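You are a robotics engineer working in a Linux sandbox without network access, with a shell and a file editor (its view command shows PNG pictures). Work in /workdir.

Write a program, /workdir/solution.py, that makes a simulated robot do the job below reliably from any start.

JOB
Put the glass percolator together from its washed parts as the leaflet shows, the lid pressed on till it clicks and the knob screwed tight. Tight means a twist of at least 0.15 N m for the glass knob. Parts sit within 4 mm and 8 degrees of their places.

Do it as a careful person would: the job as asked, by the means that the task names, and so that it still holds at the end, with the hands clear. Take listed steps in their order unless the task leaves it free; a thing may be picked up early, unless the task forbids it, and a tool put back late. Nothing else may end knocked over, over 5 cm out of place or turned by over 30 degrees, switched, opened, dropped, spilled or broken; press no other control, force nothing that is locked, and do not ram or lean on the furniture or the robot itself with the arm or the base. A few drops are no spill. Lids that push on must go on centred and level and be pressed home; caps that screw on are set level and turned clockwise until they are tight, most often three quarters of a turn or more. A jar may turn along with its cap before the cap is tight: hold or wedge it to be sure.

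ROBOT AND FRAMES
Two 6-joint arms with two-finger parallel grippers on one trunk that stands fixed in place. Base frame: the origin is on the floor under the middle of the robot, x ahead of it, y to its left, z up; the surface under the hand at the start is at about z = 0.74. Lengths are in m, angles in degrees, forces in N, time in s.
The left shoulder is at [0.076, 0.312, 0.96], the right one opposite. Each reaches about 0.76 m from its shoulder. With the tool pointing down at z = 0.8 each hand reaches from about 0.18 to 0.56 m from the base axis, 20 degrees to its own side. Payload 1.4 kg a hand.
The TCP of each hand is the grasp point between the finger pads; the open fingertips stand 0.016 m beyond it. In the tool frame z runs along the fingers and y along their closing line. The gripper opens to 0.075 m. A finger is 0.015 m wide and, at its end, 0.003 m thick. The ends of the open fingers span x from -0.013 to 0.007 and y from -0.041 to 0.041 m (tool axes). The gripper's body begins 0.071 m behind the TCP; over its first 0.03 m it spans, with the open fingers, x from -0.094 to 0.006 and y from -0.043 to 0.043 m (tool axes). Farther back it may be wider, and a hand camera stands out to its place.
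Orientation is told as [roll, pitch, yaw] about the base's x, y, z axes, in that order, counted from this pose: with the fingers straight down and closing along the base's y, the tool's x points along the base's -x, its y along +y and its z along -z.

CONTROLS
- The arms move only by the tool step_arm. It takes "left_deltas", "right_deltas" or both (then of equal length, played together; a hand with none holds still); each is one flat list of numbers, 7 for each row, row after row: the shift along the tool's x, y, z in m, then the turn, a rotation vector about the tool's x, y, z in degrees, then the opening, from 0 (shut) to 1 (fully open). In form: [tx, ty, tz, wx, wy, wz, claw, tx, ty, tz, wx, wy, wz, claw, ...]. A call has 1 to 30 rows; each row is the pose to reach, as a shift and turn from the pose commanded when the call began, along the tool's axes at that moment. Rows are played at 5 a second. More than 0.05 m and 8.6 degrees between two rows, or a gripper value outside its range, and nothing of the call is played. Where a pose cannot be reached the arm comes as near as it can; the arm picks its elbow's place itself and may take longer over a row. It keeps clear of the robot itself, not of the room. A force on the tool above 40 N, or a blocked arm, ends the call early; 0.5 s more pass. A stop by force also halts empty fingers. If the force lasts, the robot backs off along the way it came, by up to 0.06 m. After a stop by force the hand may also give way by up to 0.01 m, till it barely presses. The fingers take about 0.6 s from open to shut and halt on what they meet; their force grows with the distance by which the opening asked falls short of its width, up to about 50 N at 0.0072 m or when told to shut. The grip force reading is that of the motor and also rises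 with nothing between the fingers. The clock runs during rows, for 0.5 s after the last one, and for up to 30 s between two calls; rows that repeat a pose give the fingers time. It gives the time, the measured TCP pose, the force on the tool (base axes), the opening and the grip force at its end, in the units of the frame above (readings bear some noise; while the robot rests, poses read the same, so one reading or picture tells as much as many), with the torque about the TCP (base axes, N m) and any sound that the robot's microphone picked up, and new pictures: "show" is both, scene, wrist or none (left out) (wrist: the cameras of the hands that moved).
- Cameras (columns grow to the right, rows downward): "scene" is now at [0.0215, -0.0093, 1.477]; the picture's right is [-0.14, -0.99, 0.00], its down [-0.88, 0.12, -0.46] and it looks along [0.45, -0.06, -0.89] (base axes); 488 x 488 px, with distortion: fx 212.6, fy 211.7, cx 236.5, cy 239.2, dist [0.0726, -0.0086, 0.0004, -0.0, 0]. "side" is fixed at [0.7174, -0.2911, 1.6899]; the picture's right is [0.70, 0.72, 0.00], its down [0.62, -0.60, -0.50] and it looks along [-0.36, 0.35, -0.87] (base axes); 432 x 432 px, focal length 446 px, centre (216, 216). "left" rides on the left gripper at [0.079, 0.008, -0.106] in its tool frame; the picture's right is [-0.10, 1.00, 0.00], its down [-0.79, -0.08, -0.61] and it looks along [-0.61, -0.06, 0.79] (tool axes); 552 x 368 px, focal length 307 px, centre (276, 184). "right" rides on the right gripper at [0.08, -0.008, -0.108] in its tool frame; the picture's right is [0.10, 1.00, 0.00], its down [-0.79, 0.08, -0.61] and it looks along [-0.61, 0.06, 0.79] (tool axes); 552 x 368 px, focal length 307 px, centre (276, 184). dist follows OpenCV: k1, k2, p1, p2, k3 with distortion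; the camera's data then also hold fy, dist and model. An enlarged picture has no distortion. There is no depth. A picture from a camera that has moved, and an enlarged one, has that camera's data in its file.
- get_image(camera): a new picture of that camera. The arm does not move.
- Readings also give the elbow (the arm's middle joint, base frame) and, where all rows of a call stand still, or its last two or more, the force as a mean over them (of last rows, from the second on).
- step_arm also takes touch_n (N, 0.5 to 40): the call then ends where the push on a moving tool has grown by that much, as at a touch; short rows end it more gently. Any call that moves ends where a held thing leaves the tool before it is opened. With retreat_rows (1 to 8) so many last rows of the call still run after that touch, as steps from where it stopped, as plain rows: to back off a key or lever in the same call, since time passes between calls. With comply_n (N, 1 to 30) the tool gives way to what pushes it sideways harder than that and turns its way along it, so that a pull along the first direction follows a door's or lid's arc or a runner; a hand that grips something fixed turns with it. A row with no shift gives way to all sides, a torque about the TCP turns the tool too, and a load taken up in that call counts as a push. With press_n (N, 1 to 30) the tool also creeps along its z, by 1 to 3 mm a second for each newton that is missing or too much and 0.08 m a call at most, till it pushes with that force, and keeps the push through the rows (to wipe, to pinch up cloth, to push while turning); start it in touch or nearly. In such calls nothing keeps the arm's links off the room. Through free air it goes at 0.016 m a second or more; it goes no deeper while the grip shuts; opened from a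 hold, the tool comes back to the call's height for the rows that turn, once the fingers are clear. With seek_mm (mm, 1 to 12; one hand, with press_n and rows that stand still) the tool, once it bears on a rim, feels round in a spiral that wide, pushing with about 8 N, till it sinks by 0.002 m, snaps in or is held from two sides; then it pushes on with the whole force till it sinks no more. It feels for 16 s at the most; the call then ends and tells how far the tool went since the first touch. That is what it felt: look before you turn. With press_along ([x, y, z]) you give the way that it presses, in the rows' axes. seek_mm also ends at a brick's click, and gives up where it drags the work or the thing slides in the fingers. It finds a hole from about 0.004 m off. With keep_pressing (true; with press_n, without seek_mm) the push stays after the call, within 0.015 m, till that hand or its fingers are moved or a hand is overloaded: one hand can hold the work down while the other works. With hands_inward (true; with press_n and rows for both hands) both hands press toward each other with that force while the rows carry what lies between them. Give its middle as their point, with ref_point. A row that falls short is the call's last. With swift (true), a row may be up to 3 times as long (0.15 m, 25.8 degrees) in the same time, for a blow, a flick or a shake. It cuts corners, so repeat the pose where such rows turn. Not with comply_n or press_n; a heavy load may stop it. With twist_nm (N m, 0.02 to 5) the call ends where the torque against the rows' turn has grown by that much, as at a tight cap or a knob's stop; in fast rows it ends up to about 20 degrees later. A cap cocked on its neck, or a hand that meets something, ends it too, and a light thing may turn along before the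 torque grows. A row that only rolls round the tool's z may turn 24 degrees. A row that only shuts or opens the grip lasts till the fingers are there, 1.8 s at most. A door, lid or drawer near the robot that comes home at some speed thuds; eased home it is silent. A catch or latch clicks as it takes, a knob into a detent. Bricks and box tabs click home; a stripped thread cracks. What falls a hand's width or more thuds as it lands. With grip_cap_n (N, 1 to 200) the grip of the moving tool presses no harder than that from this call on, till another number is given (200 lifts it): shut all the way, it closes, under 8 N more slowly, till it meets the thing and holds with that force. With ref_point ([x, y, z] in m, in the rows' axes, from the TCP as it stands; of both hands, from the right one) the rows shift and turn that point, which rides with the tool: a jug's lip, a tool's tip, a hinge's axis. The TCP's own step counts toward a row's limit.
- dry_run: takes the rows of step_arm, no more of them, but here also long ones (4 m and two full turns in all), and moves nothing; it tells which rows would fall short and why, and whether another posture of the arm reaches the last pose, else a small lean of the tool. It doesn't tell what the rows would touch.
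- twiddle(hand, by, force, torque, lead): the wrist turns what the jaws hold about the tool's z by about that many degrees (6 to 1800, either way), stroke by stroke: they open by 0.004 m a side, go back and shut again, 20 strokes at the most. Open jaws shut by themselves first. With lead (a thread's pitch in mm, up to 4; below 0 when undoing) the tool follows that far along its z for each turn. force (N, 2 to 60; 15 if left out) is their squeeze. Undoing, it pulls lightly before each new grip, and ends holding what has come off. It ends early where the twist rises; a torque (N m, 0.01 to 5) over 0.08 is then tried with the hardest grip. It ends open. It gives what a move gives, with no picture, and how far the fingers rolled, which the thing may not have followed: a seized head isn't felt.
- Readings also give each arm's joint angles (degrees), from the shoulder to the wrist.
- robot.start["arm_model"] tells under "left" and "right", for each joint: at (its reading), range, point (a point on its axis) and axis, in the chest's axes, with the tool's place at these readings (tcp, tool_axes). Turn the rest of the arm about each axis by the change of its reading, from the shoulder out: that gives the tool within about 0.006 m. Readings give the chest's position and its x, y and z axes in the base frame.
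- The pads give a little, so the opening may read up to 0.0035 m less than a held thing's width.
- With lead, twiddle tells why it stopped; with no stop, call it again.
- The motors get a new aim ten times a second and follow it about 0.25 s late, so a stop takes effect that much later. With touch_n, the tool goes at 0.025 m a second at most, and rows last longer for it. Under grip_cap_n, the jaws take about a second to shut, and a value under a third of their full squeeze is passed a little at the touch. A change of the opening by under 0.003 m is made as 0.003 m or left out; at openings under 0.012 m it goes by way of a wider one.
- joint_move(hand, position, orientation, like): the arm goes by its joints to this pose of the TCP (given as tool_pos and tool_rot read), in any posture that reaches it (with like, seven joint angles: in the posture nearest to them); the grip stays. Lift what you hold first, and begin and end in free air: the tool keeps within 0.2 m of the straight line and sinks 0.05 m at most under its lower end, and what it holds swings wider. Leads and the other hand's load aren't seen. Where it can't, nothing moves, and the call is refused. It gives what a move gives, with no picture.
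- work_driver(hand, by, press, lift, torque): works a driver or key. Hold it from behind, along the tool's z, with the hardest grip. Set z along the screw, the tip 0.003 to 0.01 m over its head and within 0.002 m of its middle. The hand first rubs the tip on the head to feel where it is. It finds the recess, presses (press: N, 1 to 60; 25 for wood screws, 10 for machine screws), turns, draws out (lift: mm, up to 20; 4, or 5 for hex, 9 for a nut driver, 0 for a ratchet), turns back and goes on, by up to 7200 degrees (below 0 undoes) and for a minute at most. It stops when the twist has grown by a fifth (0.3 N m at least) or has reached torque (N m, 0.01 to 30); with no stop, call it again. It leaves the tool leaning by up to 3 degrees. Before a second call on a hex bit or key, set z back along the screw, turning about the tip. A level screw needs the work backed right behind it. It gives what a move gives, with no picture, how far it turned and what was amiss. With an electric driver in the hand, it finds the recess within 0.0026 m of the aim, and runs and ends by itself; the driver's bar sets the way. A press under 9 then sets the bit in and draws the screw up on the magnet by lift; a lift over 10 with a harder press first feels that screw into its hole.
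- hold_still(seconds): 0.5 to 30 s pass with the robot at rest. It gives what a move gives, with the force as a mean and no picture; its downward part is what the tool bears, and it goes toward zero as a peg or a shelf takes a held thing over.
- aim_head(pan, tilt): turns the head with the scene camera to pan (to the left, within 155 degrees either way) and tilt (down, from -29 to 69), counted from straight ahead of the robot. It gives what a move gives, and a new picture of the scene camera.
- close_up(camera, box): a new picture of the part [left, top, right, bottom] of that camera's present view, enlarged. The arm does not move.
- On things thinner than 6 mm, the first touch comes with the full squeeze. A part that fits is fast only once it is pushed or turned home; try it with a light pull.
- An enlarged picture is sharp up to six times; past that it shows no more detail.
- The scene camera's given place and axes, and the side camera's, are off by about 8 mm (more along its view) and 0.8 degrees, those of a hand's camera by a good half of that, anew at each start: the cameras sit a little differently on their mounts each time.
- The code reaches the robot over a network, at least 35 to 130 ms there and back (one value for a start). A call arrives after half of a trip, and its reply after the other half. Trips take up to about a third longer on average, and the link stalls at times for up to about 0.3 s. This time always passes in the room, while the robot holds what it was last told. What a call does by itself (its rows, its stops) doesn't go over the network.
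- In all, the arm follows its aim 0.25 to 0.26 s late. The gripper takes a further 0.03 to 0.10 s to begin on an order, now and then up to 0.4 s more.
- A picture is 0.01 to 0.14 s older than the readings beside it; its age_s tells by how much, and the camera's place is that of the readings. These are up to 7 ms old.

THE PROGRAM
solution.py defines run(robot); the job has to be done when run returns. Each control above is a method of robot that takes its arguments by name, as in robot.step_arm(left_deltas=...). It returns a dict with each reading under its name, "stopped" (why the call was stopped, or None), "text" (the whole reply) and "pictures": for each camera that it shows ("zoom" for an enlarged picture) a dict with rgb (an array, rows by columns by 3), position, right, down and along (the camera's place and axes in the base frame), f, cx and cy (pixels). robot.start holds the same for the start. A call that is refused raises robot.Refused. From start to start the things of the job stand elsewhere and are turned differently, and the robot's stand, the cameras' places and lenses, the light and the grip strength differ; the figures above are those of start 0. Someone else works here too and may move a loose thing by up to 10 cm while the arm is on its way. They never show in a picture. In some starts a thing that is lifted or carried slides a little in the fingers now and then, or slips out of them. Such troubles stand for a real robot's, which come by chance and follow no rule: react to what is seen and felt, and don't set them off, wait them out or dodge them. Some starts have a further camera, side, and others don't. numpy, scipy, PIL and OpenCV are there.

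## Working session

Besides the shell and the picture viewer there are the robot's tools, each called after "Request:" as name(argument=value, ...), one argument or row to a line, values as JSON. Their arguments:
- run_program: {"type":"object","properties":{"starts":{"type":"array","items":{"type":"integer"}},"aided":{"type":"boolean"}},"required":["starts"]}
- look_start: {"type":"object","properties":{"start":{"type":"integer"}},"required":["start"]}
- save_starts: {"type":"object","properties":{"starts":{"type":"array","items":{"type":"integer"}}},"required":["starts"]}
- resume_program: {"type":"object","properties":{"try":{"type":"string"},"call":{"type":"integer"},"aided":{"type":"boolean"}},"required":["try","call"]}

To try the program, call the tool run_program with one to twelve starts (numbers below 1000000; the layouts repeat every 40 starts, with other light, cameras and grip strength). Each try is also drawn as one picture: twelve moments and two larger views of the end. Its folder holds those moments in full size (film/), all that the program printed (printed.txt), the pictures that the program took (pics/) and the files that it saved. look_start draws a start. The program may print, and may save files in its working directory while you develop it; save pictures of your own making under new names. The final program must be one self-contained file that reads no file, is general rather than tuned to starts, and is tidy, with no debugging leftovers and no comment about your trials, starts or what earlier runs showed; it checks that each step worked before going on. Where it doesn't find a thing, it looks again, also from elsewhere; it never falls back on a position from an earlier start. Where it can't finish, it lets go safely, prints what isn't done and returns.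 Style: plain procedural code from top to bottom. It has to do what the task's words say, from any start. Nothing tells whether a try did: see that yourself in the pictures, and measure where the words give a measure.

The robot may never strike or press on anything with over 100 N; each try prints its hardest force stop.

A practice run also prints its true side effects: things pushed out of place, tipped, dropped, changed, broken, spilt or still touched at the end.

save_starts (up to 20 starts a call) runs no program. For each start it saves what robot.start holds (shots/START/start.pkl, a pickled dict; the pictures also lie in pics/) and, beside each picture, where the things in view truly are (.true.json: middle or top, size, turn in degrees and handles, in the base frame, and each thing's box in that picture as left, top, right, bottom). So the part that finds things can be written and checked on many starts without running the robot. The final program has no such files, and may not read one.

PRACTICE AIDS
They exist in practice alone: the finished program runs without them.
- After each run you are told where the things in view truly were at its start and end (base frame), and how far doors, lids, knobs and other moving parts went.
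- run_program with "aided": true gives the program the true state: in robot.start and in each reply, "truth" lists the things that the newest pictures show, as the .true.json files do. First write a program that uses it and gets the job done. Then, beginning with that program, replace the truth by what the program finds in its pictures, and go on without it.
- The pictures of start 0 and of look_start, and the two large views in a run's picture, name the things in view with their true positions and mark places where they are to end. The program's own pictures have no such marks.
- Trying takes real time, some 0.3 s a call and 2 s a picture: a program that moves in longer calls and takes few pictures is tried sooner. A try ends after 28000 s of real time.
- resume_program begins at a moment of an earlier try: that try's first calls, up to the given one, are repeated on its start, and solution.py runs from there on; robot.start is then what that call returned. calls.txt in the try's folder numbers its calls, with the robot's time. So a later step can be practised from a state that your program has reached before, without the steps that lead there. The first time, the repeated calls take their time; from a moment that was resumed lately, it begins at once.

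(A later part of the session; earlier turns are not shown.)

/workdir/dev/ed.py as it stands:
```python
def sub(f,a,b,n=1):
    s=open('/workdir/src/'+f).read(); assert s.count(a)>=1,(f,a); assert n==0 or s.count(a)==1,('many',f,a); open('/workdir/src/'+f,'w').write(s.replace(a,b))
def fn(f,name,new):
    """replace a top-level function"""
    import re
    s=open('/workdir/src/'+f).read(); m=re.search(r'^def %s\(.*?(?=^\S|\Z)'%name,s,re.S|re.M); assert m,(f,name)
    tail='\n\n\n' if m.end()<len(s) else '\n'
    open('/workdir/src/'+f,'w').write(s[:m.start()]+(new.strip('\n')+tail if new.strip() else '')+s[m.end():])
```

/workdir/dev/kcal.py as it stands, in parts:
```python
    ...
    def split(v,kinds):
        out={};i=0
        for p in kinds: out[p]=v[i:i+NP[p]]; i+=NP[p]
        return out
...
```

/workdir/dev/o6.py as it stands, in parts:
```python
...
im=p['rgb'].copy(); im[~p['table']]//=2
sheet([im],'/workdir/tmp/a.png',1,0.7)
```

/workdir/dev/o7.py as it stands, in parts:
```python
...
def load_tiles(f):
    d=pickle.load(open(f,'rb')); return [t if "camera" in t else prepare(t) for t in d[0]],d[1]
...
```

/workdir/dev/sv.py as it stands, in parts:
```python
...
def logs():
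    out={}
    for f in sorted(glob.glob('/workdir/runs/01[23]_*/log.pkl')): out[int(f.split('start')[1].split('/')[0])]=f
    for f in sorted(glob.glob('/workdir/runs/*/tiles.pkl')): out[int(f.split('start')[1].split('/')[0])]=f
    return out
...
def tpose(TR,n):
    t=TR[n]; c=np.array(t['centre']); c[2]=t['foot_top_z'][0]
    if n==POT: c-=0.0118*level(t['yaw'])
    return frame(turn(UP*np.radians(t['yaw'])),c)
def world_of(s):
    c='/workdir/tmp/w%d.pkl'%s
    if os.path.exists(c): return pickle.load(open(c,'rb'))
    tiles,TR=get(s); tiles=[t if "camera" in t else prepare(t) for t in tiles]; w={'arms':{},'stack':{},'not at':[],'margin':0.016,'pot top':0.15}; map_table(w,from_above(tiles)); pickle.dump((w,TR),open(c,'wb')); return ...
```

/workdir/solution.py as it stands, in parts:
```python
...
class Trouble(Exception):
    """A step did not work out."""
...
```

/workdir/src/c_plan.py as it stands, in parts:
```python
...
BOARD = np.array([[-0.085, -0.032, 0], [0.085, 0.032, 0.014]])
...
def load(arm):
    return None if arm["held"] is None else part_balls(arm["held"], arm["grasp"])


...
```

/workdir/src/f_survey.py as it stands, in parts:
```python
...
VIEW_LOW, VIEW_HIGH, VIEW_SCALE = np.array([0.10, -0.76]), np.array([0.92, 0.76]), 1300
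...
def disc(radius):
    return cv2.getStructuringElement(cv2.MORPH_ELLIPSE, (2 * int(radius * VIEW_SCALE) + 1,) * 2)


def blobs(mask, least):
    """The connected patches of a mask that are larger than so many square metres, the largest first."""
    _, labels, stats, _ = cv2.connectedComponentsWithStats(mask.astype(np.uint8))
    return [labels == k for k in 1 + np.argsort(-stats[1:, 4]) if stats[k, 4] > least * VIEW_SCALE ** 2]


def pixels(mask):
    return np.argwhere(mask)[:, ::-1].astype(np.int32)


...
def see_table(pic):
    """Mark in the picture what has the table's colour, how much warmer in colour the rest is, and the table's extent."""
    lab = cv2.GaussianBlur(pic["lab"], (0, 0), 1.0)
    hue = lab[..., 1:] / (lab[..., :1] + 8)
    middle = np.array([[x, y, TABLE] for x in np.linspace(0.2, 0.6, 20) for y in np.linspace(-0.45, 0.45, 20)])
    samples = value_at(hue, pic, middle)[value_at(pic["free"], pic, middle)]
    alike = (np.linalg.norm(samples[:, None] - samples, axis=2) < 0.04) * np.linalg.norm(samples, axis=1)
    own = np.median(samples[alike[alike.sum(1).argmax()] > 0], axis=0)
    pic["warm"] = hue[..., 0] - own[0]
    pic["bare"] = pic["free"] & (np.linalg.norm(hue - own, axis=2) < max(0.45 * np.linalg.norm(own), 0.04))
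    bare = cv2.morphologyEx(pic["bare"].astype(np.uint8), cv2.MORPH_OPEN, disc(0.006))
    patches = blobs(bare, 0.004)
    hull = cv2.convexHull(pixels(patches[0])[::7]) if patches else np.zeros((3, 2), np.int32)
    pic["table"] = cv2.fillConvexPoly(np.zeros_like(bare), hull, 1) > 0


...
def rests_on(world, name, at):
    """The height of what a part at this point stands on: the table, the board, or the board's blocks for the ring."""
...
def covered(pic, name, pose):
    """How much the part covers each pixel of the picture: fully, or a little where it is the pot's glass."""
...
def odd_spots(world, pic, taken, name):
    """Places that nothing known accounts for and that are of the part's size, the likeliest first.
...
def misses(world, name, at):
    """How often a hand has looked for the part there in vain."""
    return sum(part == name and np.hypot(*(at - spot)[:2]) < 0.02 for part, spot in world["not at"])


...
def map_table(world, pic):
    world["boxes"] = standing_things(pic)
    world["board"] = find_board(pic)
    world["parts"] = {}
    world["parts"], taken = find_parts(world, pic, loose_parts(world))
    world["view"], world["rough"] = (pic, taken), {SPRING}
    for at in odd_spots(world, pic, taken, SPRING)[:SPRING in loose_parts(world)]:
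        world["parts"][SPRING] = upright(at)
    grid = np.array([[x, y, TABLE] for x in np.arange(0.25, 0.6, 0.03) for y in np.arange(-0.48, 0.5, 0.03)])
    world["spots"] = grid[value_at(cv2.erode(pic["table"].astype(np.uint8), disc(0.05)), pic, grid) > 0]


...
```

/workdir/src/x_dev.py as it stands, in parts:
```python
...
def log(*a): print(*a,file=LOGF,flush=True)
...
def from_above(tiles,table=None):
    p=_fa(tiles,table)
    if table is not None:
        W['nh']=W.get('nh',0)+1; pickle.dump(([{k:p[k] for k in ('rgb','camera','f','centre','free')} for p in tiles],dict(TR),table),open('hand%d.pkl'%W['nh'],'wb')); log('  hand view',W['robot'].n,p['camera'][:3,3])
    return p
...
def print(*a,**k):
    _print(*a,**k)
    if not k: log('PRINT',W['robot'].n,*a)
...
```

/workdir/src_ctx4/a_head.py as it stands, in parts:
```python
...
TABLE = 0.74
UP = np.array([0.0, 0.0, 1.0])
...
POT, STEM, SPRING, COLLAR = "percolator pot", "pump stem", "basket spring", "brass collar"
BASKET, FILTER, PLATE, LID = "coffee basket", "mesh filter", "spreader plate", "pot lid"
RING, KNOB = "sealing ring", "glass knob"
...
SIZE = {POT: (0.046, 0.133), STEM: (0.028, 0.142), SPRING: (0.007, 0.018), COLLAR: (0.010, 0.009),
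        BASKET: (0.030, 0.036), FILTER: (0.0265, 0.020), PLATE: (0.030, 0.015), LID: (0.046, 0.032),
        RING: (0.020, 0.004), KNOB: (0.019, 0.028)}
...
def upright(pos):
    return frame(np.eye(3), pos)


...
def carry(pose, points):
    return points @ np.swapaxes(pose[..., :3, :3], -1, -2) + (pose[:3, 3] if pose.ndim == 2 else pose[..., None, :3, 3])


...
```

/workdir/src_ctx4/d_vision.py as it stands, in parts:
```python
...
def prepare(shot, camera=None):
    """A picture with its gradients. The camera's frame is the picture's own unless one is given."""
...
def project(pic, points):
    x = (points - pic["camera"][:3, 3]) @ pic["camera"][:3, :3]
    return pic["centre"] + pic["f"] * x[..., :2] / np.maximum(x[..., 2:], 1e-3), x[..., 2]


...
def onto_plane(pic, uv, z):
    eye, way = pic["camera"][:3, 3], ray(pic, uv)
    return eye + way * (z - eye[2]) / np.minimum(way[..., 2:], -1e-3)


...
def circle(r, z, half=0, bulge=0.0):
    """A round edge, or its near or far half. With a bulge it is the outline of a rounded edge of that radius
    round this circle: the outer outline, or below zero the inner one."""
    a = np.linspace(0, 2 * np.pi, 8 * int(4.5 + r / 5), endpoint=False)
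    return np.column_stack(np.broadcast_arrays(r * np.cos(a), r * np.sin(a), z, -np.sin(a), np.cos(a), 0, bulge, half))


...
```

```bash
cd /workdir && cat src/j_route.py src/k_main.py src/x_dev.py; cat dev/b.sh dev/ed.py dev/o7.py
```

```text
# ---------------------------------------------------------------- which hand takes a part where

PLACE_PITCHES = np.array([-10.0, -16, -22, -28, -34, -40])
PITCHES = np.r_[-46, PLACE_PITCHES[::-1], 0, 10, 20, 28, 36]


def slant_cost(pitch):
    return np.abs(pitch + 22) / 14 + np.maximum(-34 - pitch, 0) / 8


def grip_costs(world, arm, name, at, pitches, yaws=None, stands=True):
    """For a part at each of these points: the best yaw of the hand at each pitch, and its cost."""
    yaws = heading(at - arm["base"])[:, None] + YAWS if yaws is None else np.broadcast_to(yaws, (len(at), len(yaws)))
    goals = grip_pose(name, at[:, None, None], yaws[:, None], pitches[:, None])
    cost = postures(world, arm, goals, stand_off(name, at)[:, None, None], wide_gap(name, stands), (name,))[1]
    if name == RING and at[0, 2] > TABLE + 0.015:
        cost += 6 * np.cos(np.radians(yaws[:, None] - heading(world["board"][:3, 0]))) ** 4
    return np.take_along_axis(yaws, cost.argmin(2), 1), cost.min(2)


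def free_spots(world, name):
    """Places on the table where the part has room."""
    stand, spots = posts(world, (name,)), world["spots"]
    room = (np.linalg.norm(spots[:, None, :2] - stand[:, :2], axis=2) - stand[:, 2]).min(1)
    if world["board"] is not None:
        room = np.minimum(room, box_distance(carry(np.linalg.inv(world["board"]), spots), *BOARD))
    for pose, low, high in world["boxes"]:
        room = np.minimum(room, box_distance(carry(np.linalg.inv(pose), spots), low, high) - 0.03)
    return spots[room > SIZE[name][0] + 0.03]


def place_costs(world, name):
    costs = {hand: np.array([best_place(world, arm, name, pitch)[1] for pitch in PLACE_PITCHES]) + slant_cost(PLACE_PITCHES)
             for hand, arm in world["arms"].items()}
    if min(cost.min() for cost in costs.values()) == np.inf:
        raise Trouble("no hand reaches the pot")
    return costs


def rate_spots(world, name, near):
    """The free places on the table, and for each the cost of taking the part there and on from there into the pot."""
    spots, places = free_spots(world, name), place_costs(world, name)
    onward = np.full(len(spots), np.inf)
    for hand, arm in world["arms"].items():
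        best = np.argsort(places[hand] + 0.01 * slant_cost(PLACE_PITCHES))[:2] if places[hand].min() < np.inf else [2]
        cost = grip_costs(world, arm, name, spots, PLACE_PITCHES[best])[1]
        onward = np.minimum(onward, (cost + np.minimum(places[hand][best], 12)).min(1))
    if onward.min(initial=np.inf) == np.inf:
        raise Trouble("there is no room to set the %s down" % name)
    return spots[onward < np.inf], (onward + 1.5 * np.linalg.norm(spots - near, axis=1))[onward < np.inf]


def best_spot(world, arm, name, pitch, spots, onward):
    """The cost of setting the part down at the best of these places, and that place with the hand's yaw and pitch there."""
    yaws, cost = (x[:, 0] for x in grip_costs(world, arm, name, spots, np.array([pitch])))
    k = (cost + onward).argmin()
    return cost[k] + onward[k], (spots[k], yaws[k], pitch)


def moves_standing(world, name):
    """The ways to take a standing part: into the pot or, where that is awkward, first to a better place."""
    at, places = world["parts"][name][:3, 3], place_costs(world, name)
    takes = [(arm, *(x[0] for x in grip_costs(world, arm, name, at[None], PITCHES))) for arm in world["arms"].values()]
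    moves = [(cost[PITCHES == pitch][0] + onward, arm, yaws[PITCHES == pitch][0], pitch, None)
             for arm, yaws, cost in takes for pitch, onward in zip(PLACE_PITCHES, places[arm["hand"]])]
    if min(move[0] for move in moves) > 3.5:
        spots, onward = rate_spots(world, name, at)
        for arm, yaws, cost in takes:
            cost = cost + slant_cost(PITCHES) + 1
            for k in np.argsort(cost)[:min(2, np.isfinite(cost).sum())]:
                value, goal = best_spot(world, arm, name, PITCHES[k], spots, onward)
                moves.append((cost[k] + value, arm, yaws[k], PITCHES[k], goal))
    return moves


def moves_tipped(world, name):
    """The ways to take a part that has tipped over: to turn it up, or first to lay it where there is room for that."""
    pose, (rests, _, _, askew) = world["parts"][name], TIPPED[name]
    at, tilt, moves = foot(name, pose), angle_between(pose[:3, 2], UP), []
    spots, onward = rate_spots(world, name, at)
    flat = tilt > 170
    for arm in world["arms"].values():
        for way in (1, -1):
            along = None if flat else heading(way * pose[:3, 2])[None]
            yaws, cost = (x[0] for x in grip_costs(world, arm, name, at[None], PITCHES, along, False))
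            for sign in (1, -1) if flat or name in (SPRING, COLLAR) else (way,):
                wanted = PITCHES - sign * (tilt - 90 * flat)
                pitches = np.clip(wanted, PITCHES[0], PITCHES[-1])
                total = cost + np.where(np.abs(wanted - pitches) < askew, 4 * np.abs(wanted - pitches) / askew, np.inf)
                for k in np.argsort(total)[:min(2, np.isfinite(total).sum())]:
                    value, goal = best_spot(world, arm, name, pitches[k], spots, onward)
                    moves.append((total[k] + value, arm, yaws[k], PITCHES[k], goal))
            k = (cost + slant_cost(PITCHES)).argmin()
            if cost[k] < np.inf:
                roomy = 20 + 20 * np.abs(np.hypot(*(spots - arm["base"])[:, :2].T) - 0.42)
                value, goal = best_spot(world, arm, name, PITCHES[k], spots, roomy)
                moves.append((cost[k] + value, arm, yaws[k], PITCHES[k], goal))
    return moves


def route(world, name):
    """The next move for a part on the table: the arm, its yaw and pitch to take it with, and where it goes.
    That is None for the pot; else it is a point on the table, with the hand's yaw and pitch there."""
    tipped = name in TIPPED and not standing(world["parts"][name])
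    best = min(moves_tipped(world, name) if tipped else moves_standing(world, name), key=lambda x: x[0], default=[np.inf])
    if best[0] == np.inf:
        raise Trouble("no hand can take the %s where it is" % name)
    note("route", name, cost=best[0], left=best[1]["hand"] == "left", yaw=best[2], pitch=best[3], goal=np.r_[best[4][0], best[4][1:]] if best[4] else 0)
    return best[1:]


# ---------------------------------------------------------------- the job

MOST_TROUBLES = 8


def back_off(world):
    """Bring both hands up clear of the work, and note it if a part has left the fingers."""
    for arm in world["arms"].values():
        if not arm["held"] and arm["gap"] < arm["opening"] - 0.002:
            set_gap(arm, arm["opening"] + 0.01)
        centres, radii = body_balls(arm, joints(arm), arm["opening"], load(arm))
        by = TABLE + 0.18 - (centres[:, 2] - radii).min()
        if by > 0:
            goal = shifted(tool_pose(arm), stand_off(None, tool_pose(arm)[:3, 3]) * [1, 1, 0])
            rises = inverse(arm, shifted(goal, np.outer(np.linspace(0, by, 9)[1:], UP)), joints(arm), 1.0)[0]
            glide(arm, rises, pace=0.5)
        if arm["blocked"]:
            take_up_aim(arm)
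            world["margin"] += 0.003
        if arm["held"] and arm["opening"] < 0.001:
            let_go(arm, 0.03)


def hand_views(world):
    """Look at the table with the hands, beginning with the strip that the robot's own body hides from its head."""
    table = world["view"][0]["table"].copy()
    edge, last = np.rint((VIEW_HIGH[0] - np.array([0.26, 0.152])) * VIEW_SCALE).astype(int)
    table[edge:last] = table[edge]
    for x in (0.155, 0.38):
        for y in (0.16, 0.44, -0.16, -0.44):
            arm = world["arms"]["left" if y > 0 else "right"]
            corners = np.array([[x + dx, y + dy, TABLE] for dy in (-0.15, 0, 0.15) for dx in (0, 0.13)])
            goals = [frame(attitude(0, pitch), [x + ahead, y, 0.94]) for pitch in (15, 0) for ahead in (0.07, 0.1)]
            park(world, arm["other"])
            travel(world, arm, vantage(world, arm, goals, corners, 0, 0.01), 0.01)
            tiles = [snap(arm, corners[:4], 0.02), snap(arm, corners[2:], 0.02), snap(arm, corners + [0.13, 0, 0], 0.02)]
            yield from_above(tiles, table)


def fell_into_place(world, name):
    """Look whether a part that has left the fingers has ended up where it belongs."""
    costs = place_costs(world, name)
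    arm = world["arms"][min(costs, key=lambda hand: costs[hand].min())]
    pitch = PLACE_PITCHES[costs[arm["hand"]].argmin()]
    yaw = best_place(world, arm, name, pitch)[0]
    park(world, arm["other"])
    come_to_pot(world, arm, [frame(attitude(yaw, pitch), world["parts"][POT][:3, 3] + UP * 0.21)], 0.05)
    world["stack"][name] = upright(UP * PLACE[name][2])
    if name == RING:
        seat_ring(world, arm, yaw, pitch)
    elif see_stacked(world, arm, name, (0.0015, 0.0015, 0.005, 2, 2, 20 if name == SPRING else 0.01)) < GOOD[name]:
        del world["stack"][name]
    return name in world["stack"]


def search(world, name):
    """Find a part that the head camera has not made out: it may have tipped over, be hidden, or have fallen into the pot."""
    spots = odd_spots(world, *world["view"], name) if name in TIPPED else []
    if not spots and name == world["lifted"] != LID:
        world["lifted"] = None
        if fell_into_place(world, name):
            return
    for pic in () if spots else hand_views(world):
        found, taken = find_parts(dict(world, parts={}), pic, loose_parts(world))
        if name in found:
            world["parts"][name] = found[name]
            world["rough"].add(name)
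            return
        spots += odd_spots(world, pic, taken, name)[:1] if name in TIPPED else []
    if not spots:
        world["not at"] = []
        raise Trouble("the %s is nowhere to be seen" % name)
    world["parts"][name] = upright(spots[0])
    world["rough"].add(name)


def advance(world, name, anew):
    """Make the next move with this part: into the pot, or first to a better place on the table.
    With anew, a part that is still in the hand is set down to be gripped afresh."""
    if POT not in world["parts"]:
        return search(world, POT)
    for arm in world["arms"].values():
        if arm["held"]:
            pitch = held_pitch(arm)
            if anew or not -45 < pitch < -5 or best_place(world, arm, name, pitch)[1] > 6:
                spots, onward = rate_spots(world, name, tool_pose(arm)[:3, 3])
                return put_down(world, arm, *best_spot(world, arm, name, np.clip(pitch, PITCHES[0], PITCHES[-1]), spots, onward)[1])
            return place(world, arm, name)
    if name not in world["parts"]:
        return search(world, name)
    arm, yaw, pitch, goal = route(world, name)
    park(world, arm["other"])
    if pick(world, arm, name, yaw, pitch):
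        put_down(world, arm, *goal) if goal else place(world, arm, name)


def finish_step(world, name):
    """Go on with one part till it is in its place. After any trouble, back off and look at everything again."""
    troubles, stale = 0, False
    for _ in range(3 * MOST_TROUBLES):
        try:
            if stale:
                back_off(world)
                survey(world)
                stale = False
            if name not in world["stack"]:
                advance(world, name, troubles % 2 == 0)
            if name in world["stack"]:
                return screw_knob(world) if name == KNOB else None
        except Trouble as trouble:
            print("%s: %s" % (name, trouble))
            troubles, stale = troubles + 1, True
            if troubles == MOST_TROUBLES:
                break
    raise Trouble("the %s could not be fitted" % name)


import pickle, time
LOGF=open('log.txt','w')
def log(*a): print(*a,file=LOGF,flush=True)
PICS=[]; TR={}; T0=time.time(); W={}
np.set_printoptions(precision=2,suppress=True,linewidth=200)
def truth(cam='scene'):
    r=W['robot'].get_image(camera=cam)
    for t in r.get('truth',[]):
        o=TR.get(t['name'])
        if o and t['name']!=W.get('name') and t['name'] not in W['world']['stack'] and np.linalg.norm(np.subtract(o['centre'],t['centre']))>0.004: log('  MOVED',W['robot'].n,t['name'],o['centre'],t['centre'],o['yaw'],t['yaw'],t['tilt'])
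        TR[t['name']]=t
    return r
def tpose(n):
    t=TR[n]; c=np.array(t['centre']); c[2]=t['foot_top_z'][0]
    if n==POT: c-=0.0118*level(t['yaw'])
    return frame(turn(UP*np.radians(t['yaw'])),c)
def note(what,name,**kw):
    s=' '.join('%s=%s'%(k,np.round(1.0*v,2)) for k,v in kw.items())
    if what not in('line','route','stroke') and (what!='twist' or kw['extra']>0.06 or kw['by']<13):
        arm=W['arm']; r=truth(arm['hand']); PICS.append((what+' '+name,r['pictures'][arm['hand']]['rgb']))
        if name in TR:
            t=TR[name]; s+=' true-pot %s z %.0f tilt %s'%(1000*(tpose(name)-tpose(POT))[:2,3],1000*(t['foot_top_z'][0]-TABLE),t['tilt'])
        if arm['held']:
            h=tool_pose(arm)@arm['grasp']; s+=' | bel %s'%(1000*(h-W['world']['parts'][POT])[:3,3])
        s+=' F %s'%arm['force'].round(0)
        if name==KNOB and KNOB in TR: s+=' yaws %s'%[TR[n]['yaw'] for n in (KNOB,LID,POT)]
        if what=='twist': PICS.pop()
    elif what=='twist': return
    log(' ',W['robot'].n,what,name.split()[1],s)
def overlay(m,pose,pic):
    pts,uv,normal,seen=outline(m,pose,pic); seen&=in_view(pic,pts,uv); im=(255*(pic["rgb"]/255.)**0.8).astype(np.uint8)
    if seen.any():
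        off,st=edge_offsets(pic,uv[seen],normal[seen],2)
        for (u,v),o,s in zip(uv[seen],off,st): cv2.circle(im,(int(u*16),int(v*16)),18,(0,255,0) if s>0.4 and abs(o)<1 else (255,0,255),-1,cv2.LINE_AA,4)
    return im
_snap=snap
def snap(arm,*a):
    W['pic']=_snap(arm,*a); return W['pic']
_look=look
def look(arm,name,pose,aside,solids=()):
    r=_look(arm,name,pose,aside,solids); PICS.append(('%s %.2f'%(name,r[1]),overlay(MODELS[name],r[0],W['pic'])))
    if VERB: log('   look',name,'s%.2f'%r[1],'d',1000*carry(r[0]-pose,MODELS[name]['at'].mean(0)),'tilt',np.degrees(r[0][:2,2]))
    return r
_ss=see_stacked
def see_stacked(world,arm,name,slack):
    s=_ss(world,arm,name,slack); p=world['stack'][name]; PICS.append(('in %s %.2f'%(name,s),overlay(MODELS[name],world['parts'][POT]@p,W['pic'])))
    if VERB: log('   stacked',name,'s%.2f'%s,'top',1000*world['parts'][POT][:3,:3]@carry(p,UP*SIZE[name][1]),'z %.1f'%(p[2,3]*1000),'tilt',np.degrees(p[:2,2]))
    return s
def setup(robot):
    W['robot']=robot
    arms={h:new_arm(robot,h) for h in HANDS}
    for h,o in zip(HANDS,HANDS[::-1]): arms[h]['other']=arms[o]
    world={'robot':robot,'arms':arms,'parts':{},'boxes':[],'board':None,'stack':{},'not at':[],'lifted':None,'margin':0.016}; W['world']=world; W['arm']=arms['left']
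    for t in robot.start.get('truth',[]): TR[t['name']]=t
    for a in arms.values():
        ready_arm(a); log('mount',round(find_mount(a),2))
    survey(world)
    return world
_tiles=head_tiles
def head_tiles(robot):
    t=_tiles(robot); truth(); W['ns']=W.get('ns',0)+1
    pickle.dump(([{k:p[k] for k in ('rgb','camera','f','centre','free')} for p in t],dict(TR)),open('tiles.pkl' if W['ns']==1 and not RESUME else 'again%d.pkl'%W['ns'],'wb')); return t
_fa=from_above
def from_above(tiles,table=None):
    p=_fa(tiles,table)
    if table is not None:
        W['nh']=W.get('nh',0)+1; pickle.dump(([{k:p[k] for k in ('rgb','camera','f','centre','free')} for p in tiles],dict(TR),table),open('hand%d.pkl'%W['nh'],'wb')); log('  hand view',W['robot'].n,p['camera'][:3,3])
    return p
_lt=look_tipped
def look_tipped(arm,name,at,aside):
    r=_lt(arm,name,at,aside); PICS.append(('tipped %s %.2f'%(name,r[1]),overlay(MODELS[name],r[0],W['pic']))); log('  tipped',name,'s%.2f'%r[1],'at',r[0][:3,3]*1000,'axis',r[0][:3,2]); return r
_survey=survey
def survey(world):
    _survey(world); log('survey',{n.split()[1]:(1000*(p-tpose(n))[:3,3]).round().tolist() for n,p in world['parts'].items() if n in TR})
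_travel=travel
def travel(world,arm,*a):
    if 'park' not in [f.name for f in __import__('traceback').extract_stack()]: W['arm']=arm
    _travel(world,arm,*a)
_pick=pick
def pick(world,arm,name,*a):
    r=_pick(world,arm,name,*a)
    if r: note('picked',name,grasp=arm['grasp'][:3,3]*1000,open=arm['opening']*1000,pitch=held_pitch(arm),roll=np.degrees(arm['grasp'][1,2]))
    return r
_back=back_off
def back_off(world):
    note('trouble',W['name']); _back(world)
class Count:
    def __init__(s,r): s.r=r; s.n=0; s.start=r.start; s.Refused=r.Refused
    def __getattr__(s,k):
        f=getattr(s.r,k)
        def g(**kw):
            s.n+=1; out=f(**kw)
            if k!='close_up' and k!='get_image' and (out.get('stopped') or re.search('click|thud|crack|sound|hear|reach',out['text'])): log('  !!',s.n,out.get('stopped'),re.findall('.*(?:click|thud|crack|sound|hear|reach).*',out['text']))
            return out
        return g
import re
def save(tag):
    w=W['world']; w['robot']=None
    for a in w['arms'].values(): a['robot']=None; a['reply']={k:v for k,v in a['reply'].items() if k!='pictures'}
    pickle.dump((dict(w,view=None),TR,W.get('arm',{}).get('hand'),W.get('yaw')),open('state_%d.pkl'%W['robot'].n,'wb')); log('STATE',W['robot'].n,tag)
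    for a in w['arms'].values(): a['robot']=W['robot']
    w['robot']=W['robot']
def restore(robot):
    import glob
    w,tr,hand,yaw=pickle.load(open(glob.glob('/workdir/runs/%s*/state_%d.pkl'%RESUME)[0],'rb')); TR.update(tr); robot.n=RESUME[1]
    w['robot']=robot; W.update(robot=robot,world=w,arm=w['arms'].get(hand,{}),yaw=yaw)
    for a in w['arms'].values(): a['robot']=robot; a.setdefault('heard','')
    return w
_print=print
def print(*a,**k):
    _print(*a,**k)
    if not k: log('PRINT',W['robot'].n,*a)
def job(world):
    for name in ORDER[:UPTO]:
        if name in world['stack'] and name!=KNOB: continue
        W['name']=name; save(name); finish_step(world,name)
    for a in world['arms'].values(): park(world,a)
    truth(); print('DONE %.0fs'%(time.time()-T0),[(n.split()[1],round(1000*(TR[n]['foot_top_z'][0]-TABLE)),TR[n]['tilt']) for n in ORDER if n in TR])
def run(robot):
    robot=Count(robot)
    world=restore(robot) if RESUME else setup(robot)
    try: job(world)
    except Trouble as e: print('TROUBLE',e)
    finally:
        for a in world['arms'].values(): log(a['hand'],'err',a['error'],'kick',a['kick'].ravel())
        pickle.dump([(t,cv2.imencode('.jpg',i)[1]) for t,i in PICS],open('pics.pkl','wb'))
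UPTO=9; VERB=True; RESUME=None
#!/bin/bash
cd /workdir; dev/build.sh $(cd src; ls [a-w]_*.py) "$@"
def sub(f,a,b,n=1):
    s=open('/workdir/src/'+f).read(); assert s.count(a)>=1,(f,a); assert n==0 or s.count(a)==1,('many',f,a); open('/workdir/src/'+f,'w').write(s.replace(a,b))
def fn(f,name,new):
    """replace a top-level function"""
    import re
    s=open('/workdir/src/'+f).read(); m=re.search(r'^def %s\(.*?(?=^\S|\Z)'%name,s,re.S|re.M); assert m,(f,name)
    tail='\n\n\n' if m.end()<len(s) else '\n'
    open('/workdir/src/'+f,'w').write(s[:m.start()]+(new.strip('\n')+tail if new.strip() else '')+s[m.end():])
from sv import *
def load_tiles(f):
    d=pickle.load(open(f,'rb')); return [t if "camera" in t else prepare(t) for t in d[0]],d[1]
if __name__=='__main__':
  os.system('rm -f /workdir/tmp/w*.pkl')
  for s in list(logs())+['/workdir/runs/030_start12/again%d.pkl'%k for k in (7,)]:
    if isinstance(s,int): w,TR=world_of(s)
    else:
        tiles,TR=load_tiles(s); w={'arms':{},'stack':{STEM:upright(UP*0.004),SPRING:upright(UP*0.062)},'not at':[],'margin':0.016}; map_table(w,from_above(tiles))
    print(s,'missing',[n for n in SIZE if n not in w['parts']],'spring',(1000*(w['parts'][SPRING]-tpose(TR,SPRING))[:2,3]).round() if SPRING in w['parts'] else '',{n.split()[1]:[(1000*(a-tpose(TR,SPRING if isinstance(s,int) else COLLAR)[:3,3]))[:2].round().tolist() for a in odd_spots(w,*w['view'],n)] for n in (SPRING,COLLAR,KNOB,BASKET)},flush=True)
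```

```bash
cd /workdir && cat dev/sv.py; cat dev/build.sh; ls runs | tail -30; ls runs/030_start12; : > src/y_t.py; dev/b.sh x_dev.py y_t.py; wc -l solution.py
```

```text
from lib import *
use('a_head.py','b_arm.py','c_plan.py','d_vision.py','e_eye.py','f_survey.py','g_pick.py','h_place.py')
def logs():
    out={}
    for f in sorted(glob.glob('/workdir/runs/01[23]_*/log.pkl')): out[int(f.split('start')[1].split('/')[0])]=f
    for f in sorted(glob.glob('/workdir/runs/*/tiles.pkl')): out[int(f.split('start')[1].split('/')[0])]=f
    return out
def get(s):
    f=logs()[s]; d=pickle.load(open(f,'rb'))
    tiles=d[0] if 'tiles' in f else [r['pic'] for r in d[0] if r['tag']=='head tile']
    return tiles,d[1]
def tpose(TR,n):
    t=TR[n]; c=np.array(t['centre']); c[2]=t['foot_top_z'][0]
    if n==POT: c-=0.0118*level(t['yaw'])
    return frame(turn(UP*np.radians(t['yaw'])),c)
def world_of(s):
    c='/workdir/tmp/w%d.pkl'%s
    if os.path.exists(c): return pickle.load(open(c,'rb'))
    tiles,TR=get(s); tiles=[t if "camera" in t else prepare(t) for t in tiles]; w={'arms':{},'stack':{},'not at':[],'margin':0.016,'pot top':0.15}; map_table(w,from_above(tiles)); pickle.dump((w,TR),open(c,'wb')); return w,TR
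#!/bin/bash
# build.sh part1 part2 ... : concatenates src files into solution.py
cd /workdir/src; cat "$@" > /workdir/solution.py; python3 -c "import ast;ast.parse(open('/workdir/solution.py').read())"
014_start3
015_start3
016_start3
017_start3
018_start3
019_start3
020_start3
021_start3
022_start3
023_start3
024_start3
025_start3
026_start3
027_start3
028_start3
029_start0
029_start10
029_start11
029_start15
029_start20
029_start22
029_start23
029_start26
030_start12
030_start3
030_start4
030_start8
031_start8
032_start8
033_start8
again10.pkl
again2.pkl
again3.pkl
again4.pkl
again5.pkl
again6.pkl
again7.pkl
again8.pkl
again9.pkl
calls.txt
film
film.png
log.txt
pics
pics.pkl
printed.txt
solution.py
state_100.pkl
state_20.pkl
state_320.pkl
tiles.pkl
2015 solution.py
```

```bash
cd /workdir/dev && cat > o8.py <<'EOF'
from o7 import *
def show(tiles,stack,name,out):
    w={'arms':{},'stack':stack,'not at':[],'margin':0.016}; map_table(w,from_above(tiles))
    pic,taken=w['view']; im=pic['rgb'].copy()
    im[~pic['table']]//=2
    im[taken>0]=(im[taken>0]*0.6+np.array([0,60,0])*taken[taken>0][:,None]).astype(np.uint8)
    for k,a in enumerate(odd_spots(w,pic,taken,name)[:14]):
        u,v=project(pic,a+UP*0.005)[0].astype(int); cv2.circle(im,(u,v),22,(255,0,0),2); cv2.putText(im,str(k),(u+20,v),0,1,(255,0,0),2)
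    cv2.imwrite(out,cv2.resize(im,None,fx=0.7,fy=0.7,interpolation=cv2.INTER_AREA)[...,::-1])
if __name__=='__main__':
    tiles,TR=load_tiles('/workdir/runs/030_start12/again7.pkl')
    show(tiles,{STEM:upright(UP*0.004),SPRING:upright(UP*0.062)},COLLAR,'/workdir/tmp/a.png')
    print(TR[COLLAR])
EOF
python3 o8.py
```

```text
{'name': 'brass collar', 'centre': [0.569, 0.084, 0.75], 'size': [0.02, 0.019, 0.009], 'yaw': -65.0, 'tilt': 90, 'foot_top_z': [0.736, 0.763]}
```

View /workdir/tmp/a.png

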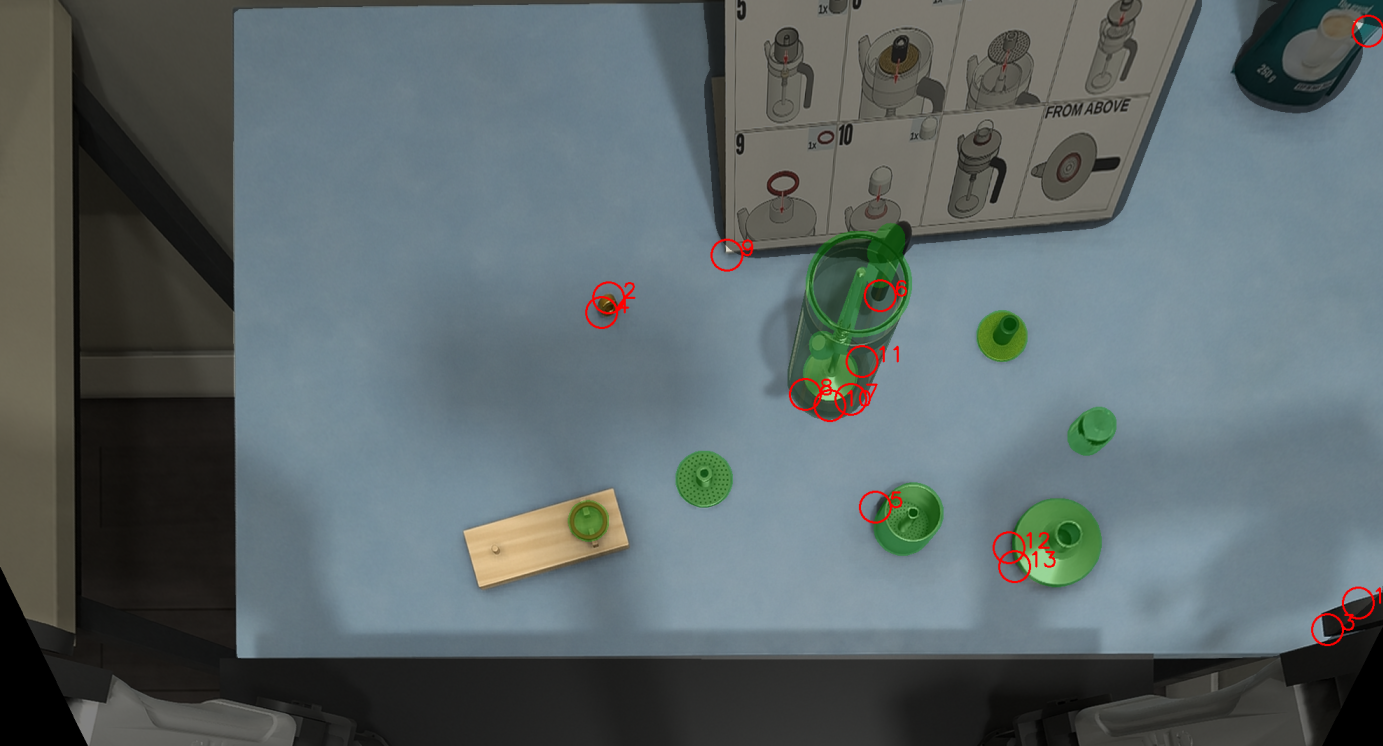

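```bash
cd /workdir/dev && cat > e1.py <<'EOF'
from ed import *
fn('f_survey.py','odd_spots','''
def spring_pixels(pic, taken):
    """The spring is too fine to be found by its edges from afar: it is a small spot that is steel grey and full of edges."""
    left = (taken < 1) & pic["table"]
    steel = ~pic["bare"] & (pic["warm"] > 0) & (pic["warm"] < 0.32)
    small, large = disc(0.0055), disc(0.0165)
    kernel = np.pad(small / small.sum(), (len(large) - len(small)) // 2) - 0.6 * large / large.sum()
    cues = [np.maximum(cv2.filter2D((left * cue).astype(np.float32), -1, kernel), 0) for cue in (steel, pic["busy"])]
    score = np.sqrt(cues[0] * cues[1]) * (1 - taken) * cv2.erode(pic["table"].astype(np.uint8), disc(0.008))
    v, u = np.nonzero((score >= cv2.dilate(score, disc(0.012))) & (score > 0.4))
    return np.c_[u, v][np.argsort(-score[v, u])]


def island_pixels(world, pic, taken, name):
    """Patches on the table that nothing known accounts for and that are about as large as the part."""
    wood = np.zeros(taken.shape, np.uint8)
    if world["board"] is not None:
        corners = carry(world["board"], BOARD[np.indices((2, 2, 2)).reshape(3, -1).T, np.arange(3)] * [1.05, 1.15, 1])
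        cv2.fillConvexPoly(wood, cv2.convexHull(project(pic, corners)[0].astype(np.int32)), 1)
    odd = ((pic["busy"] > 0.9) | ~pic["bare"] & (wood == 0)) & (cv2.dilate(taken, disc(0.003)) == 0)
    odd = cv2.morphologyEx(cv2.morphologyEx(odd.astype(np.uint8), cv2.MORPH_CLOSE, disc(0.002)), cv2.MORPH_OPEN, disc(0.004))
    area, found = np.pi * SIZE[name][0] ** 2, []
    for blob in blobs(odd, 0.3 * area):
        if pic["table"][blob].mean() > 0.95 and blob.sum() < 4 * area * VIEW_SCALE ** 2:
            depth = cv2.distanceTransform(blob.astype(np.uint8), cv2.DIST_L2, 3)
            found.append((abs(np.log(blob.sum() / area / VIEW_SCALE ** 2)), pixels(depth > 0.7 * depth.max()).mean(0)))
    return np.reshape([uv for _, uv in sorted(found, key=lambda x: x[0])], (-1, 2))


def odd_spots(world, pic, taken, name):
    """Places where the part may be, although its edges have not been made out there; the likeliest first."""
    uv = spring_pixels(pic, taken) if name == SPRING else island_pixels(world, pic, taken, name)
    spots = onto_plane(pic, uv, TABLE + min(SIZE[name][1] / 2, 0.018))
    return [np.r_[at[:2], rests_on(world, name, at)] for at in spots if misses(world, name, at) == 0]
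''')
sub('f_survey.py','''    """Mark in the picture what has the table's colour, how much warmer in colour the rest is, and the table's extent."""
''','''    """Mark in the picture what has the table's colour, how much warmer in colour the rest is, how full of edges it is,
    and the table's extent."""
    pic["busy"] = np.minimum(np.hypot(pic["gx"][..., 0], pic["gy"][..., 0]) / (0.04 * pic["lab"][..., 0] + 3 * pic["grain"]), 1)
''')
sub('f_survey.py','''        world["parts"][SPRING] = upright(at)
''','''        world["parts"][SPRING] = upright(at)
        np.maximum(taken, covered(pic, SPRING, upright(at)), out=taken)
''')
EOF
python3 e1.py && cat > o7.py <<'EOF'
from sv import *
def load_tiles(f):
    d=pickle.load(open(f,'rb')); return [t if "camera" in t else prepare(t) for t in d[0]],d[1]
if __name__=='__main__':
  os.system('rm -f /workdir/tmp/w*.pkl')
  for s in list(logs())+['/workdir/runs/030_start12/again%d.pkl'%k for k in (7,)]:
    if isinstance(s,int): w,TR=world_of(s)
    else:
        tiles,TR=load_tiles(s); w={'arms':{},'stack':{STEM:upright(UP*0.004),SPRING:upright(UP*0.062)},'not at':[],'margin':0.016}; map_table(w,from_above(tiles))
    print(str(s)[-10:],'missing',[n for n in SIZE if n not in w['parts']],'spring',(1000*(w['parts'][SPRING]-tpose(TR,SPRING))[:2,3]).round() if SPRING in w['parts'] else '',{n.split()[1]:[(a[:2]*1000).round().astype(int).tolist() for a in odd_spots(w,*w['view'],n)][:4] for n in (COLLAR,KNOB,BASKET)},flush=True)
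EOF
time python3 o7.py
```

```text
4 missing [] spring [15.  6.] {'collar': [], 'knob': [], 'basket': []}
1 missing [] spring [2. 5.] {'collar': [], 'knob': [], 'basket': []}
14 missing [] spring [9. 8.] {'collar': [[496, -55]], 'knob': [], 'basket': []}
18 missing [] spring [-1. -4.] {'collar': [], 'knob': [], 'basket': []}
5 missing [] spring [-6. -3.] {'collar': [[450, -60]], 'knob': [], 'basket': []}
7 missing [] spring [2. 2.] {'collar': [[193, -590]], 'knob': [[191, -583]], 'basket': []}
9 missing [] spring [ -7. -15.] {'collar': [[356, 310]], 'knob': [], 'basket': []}
0 missing ['brass collar'] spring [23. -7.] {'collar': [], 'knob': [], 'basket': []}
10 missing [] spring [17. -2.] {'collar': [], 'knob': [], 'basket': []}
11 missing [] spring [3. 8.] {'collar': [[537, 111]], 'knob': [], 'basket': []}
15 missing [] spring [ 6. -4.] {'collar': [], 'knob': [], 'basket': []}
20 missing [] spring [ 8. -6.] {'collar': [[538, -206]], 'knob': [], 'basket': []}
22 missing [] spring [ 4. -3.] {'collar': [], 'knob': [], 'basket': []}
23 missing [] spring [13.  3.] {'collar': [[913, -596], [516, 186]], 'knob': [[510, 183], [902, -588]], 'basket': []}
26 missing [] spring [-12.  -7.] {'collar': [], 'knob': [], 'basket': []}
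12 missing [] spring [15.  8.] {'collar': [[903, -628]], 'knob': [], 'basket': []}
3 missing [] spring [19. 26.] {'collar': [], 'knob': [], 'basket': []}
8 missing [] spring [ 4. 13.] {'collar': [], 'knob': [], 'basket': []}
again7.pkl missing ['pump stem', 'basket spring', 'brass collar'] spring  {'collar': [[581, 93]], 'knob': [[574, 91]], 'basket': []}
real	2m12.515s
user	2m9.595s
sys	0m4.406s
```

```bash
cd /workdir/dev && cat > e1.py <<'EOF'
from ed import *
sub('j_route.py','''    if best[0] == np.inf:
        raise Trouble("no hand can take''','''    if best[0] == np.inf:
        if name in world["rough"]:
            world["not at"].append((name, world["parts"][name][:3, 3]))
        raise Trouble("no hand can take''')
EOF
python3 e1.py; cd ..; dev/b.sh x_dev.py y_t.py; python3 -m pyflakes solution.py 2>/dev/null | head
```

```text
(no output)
```

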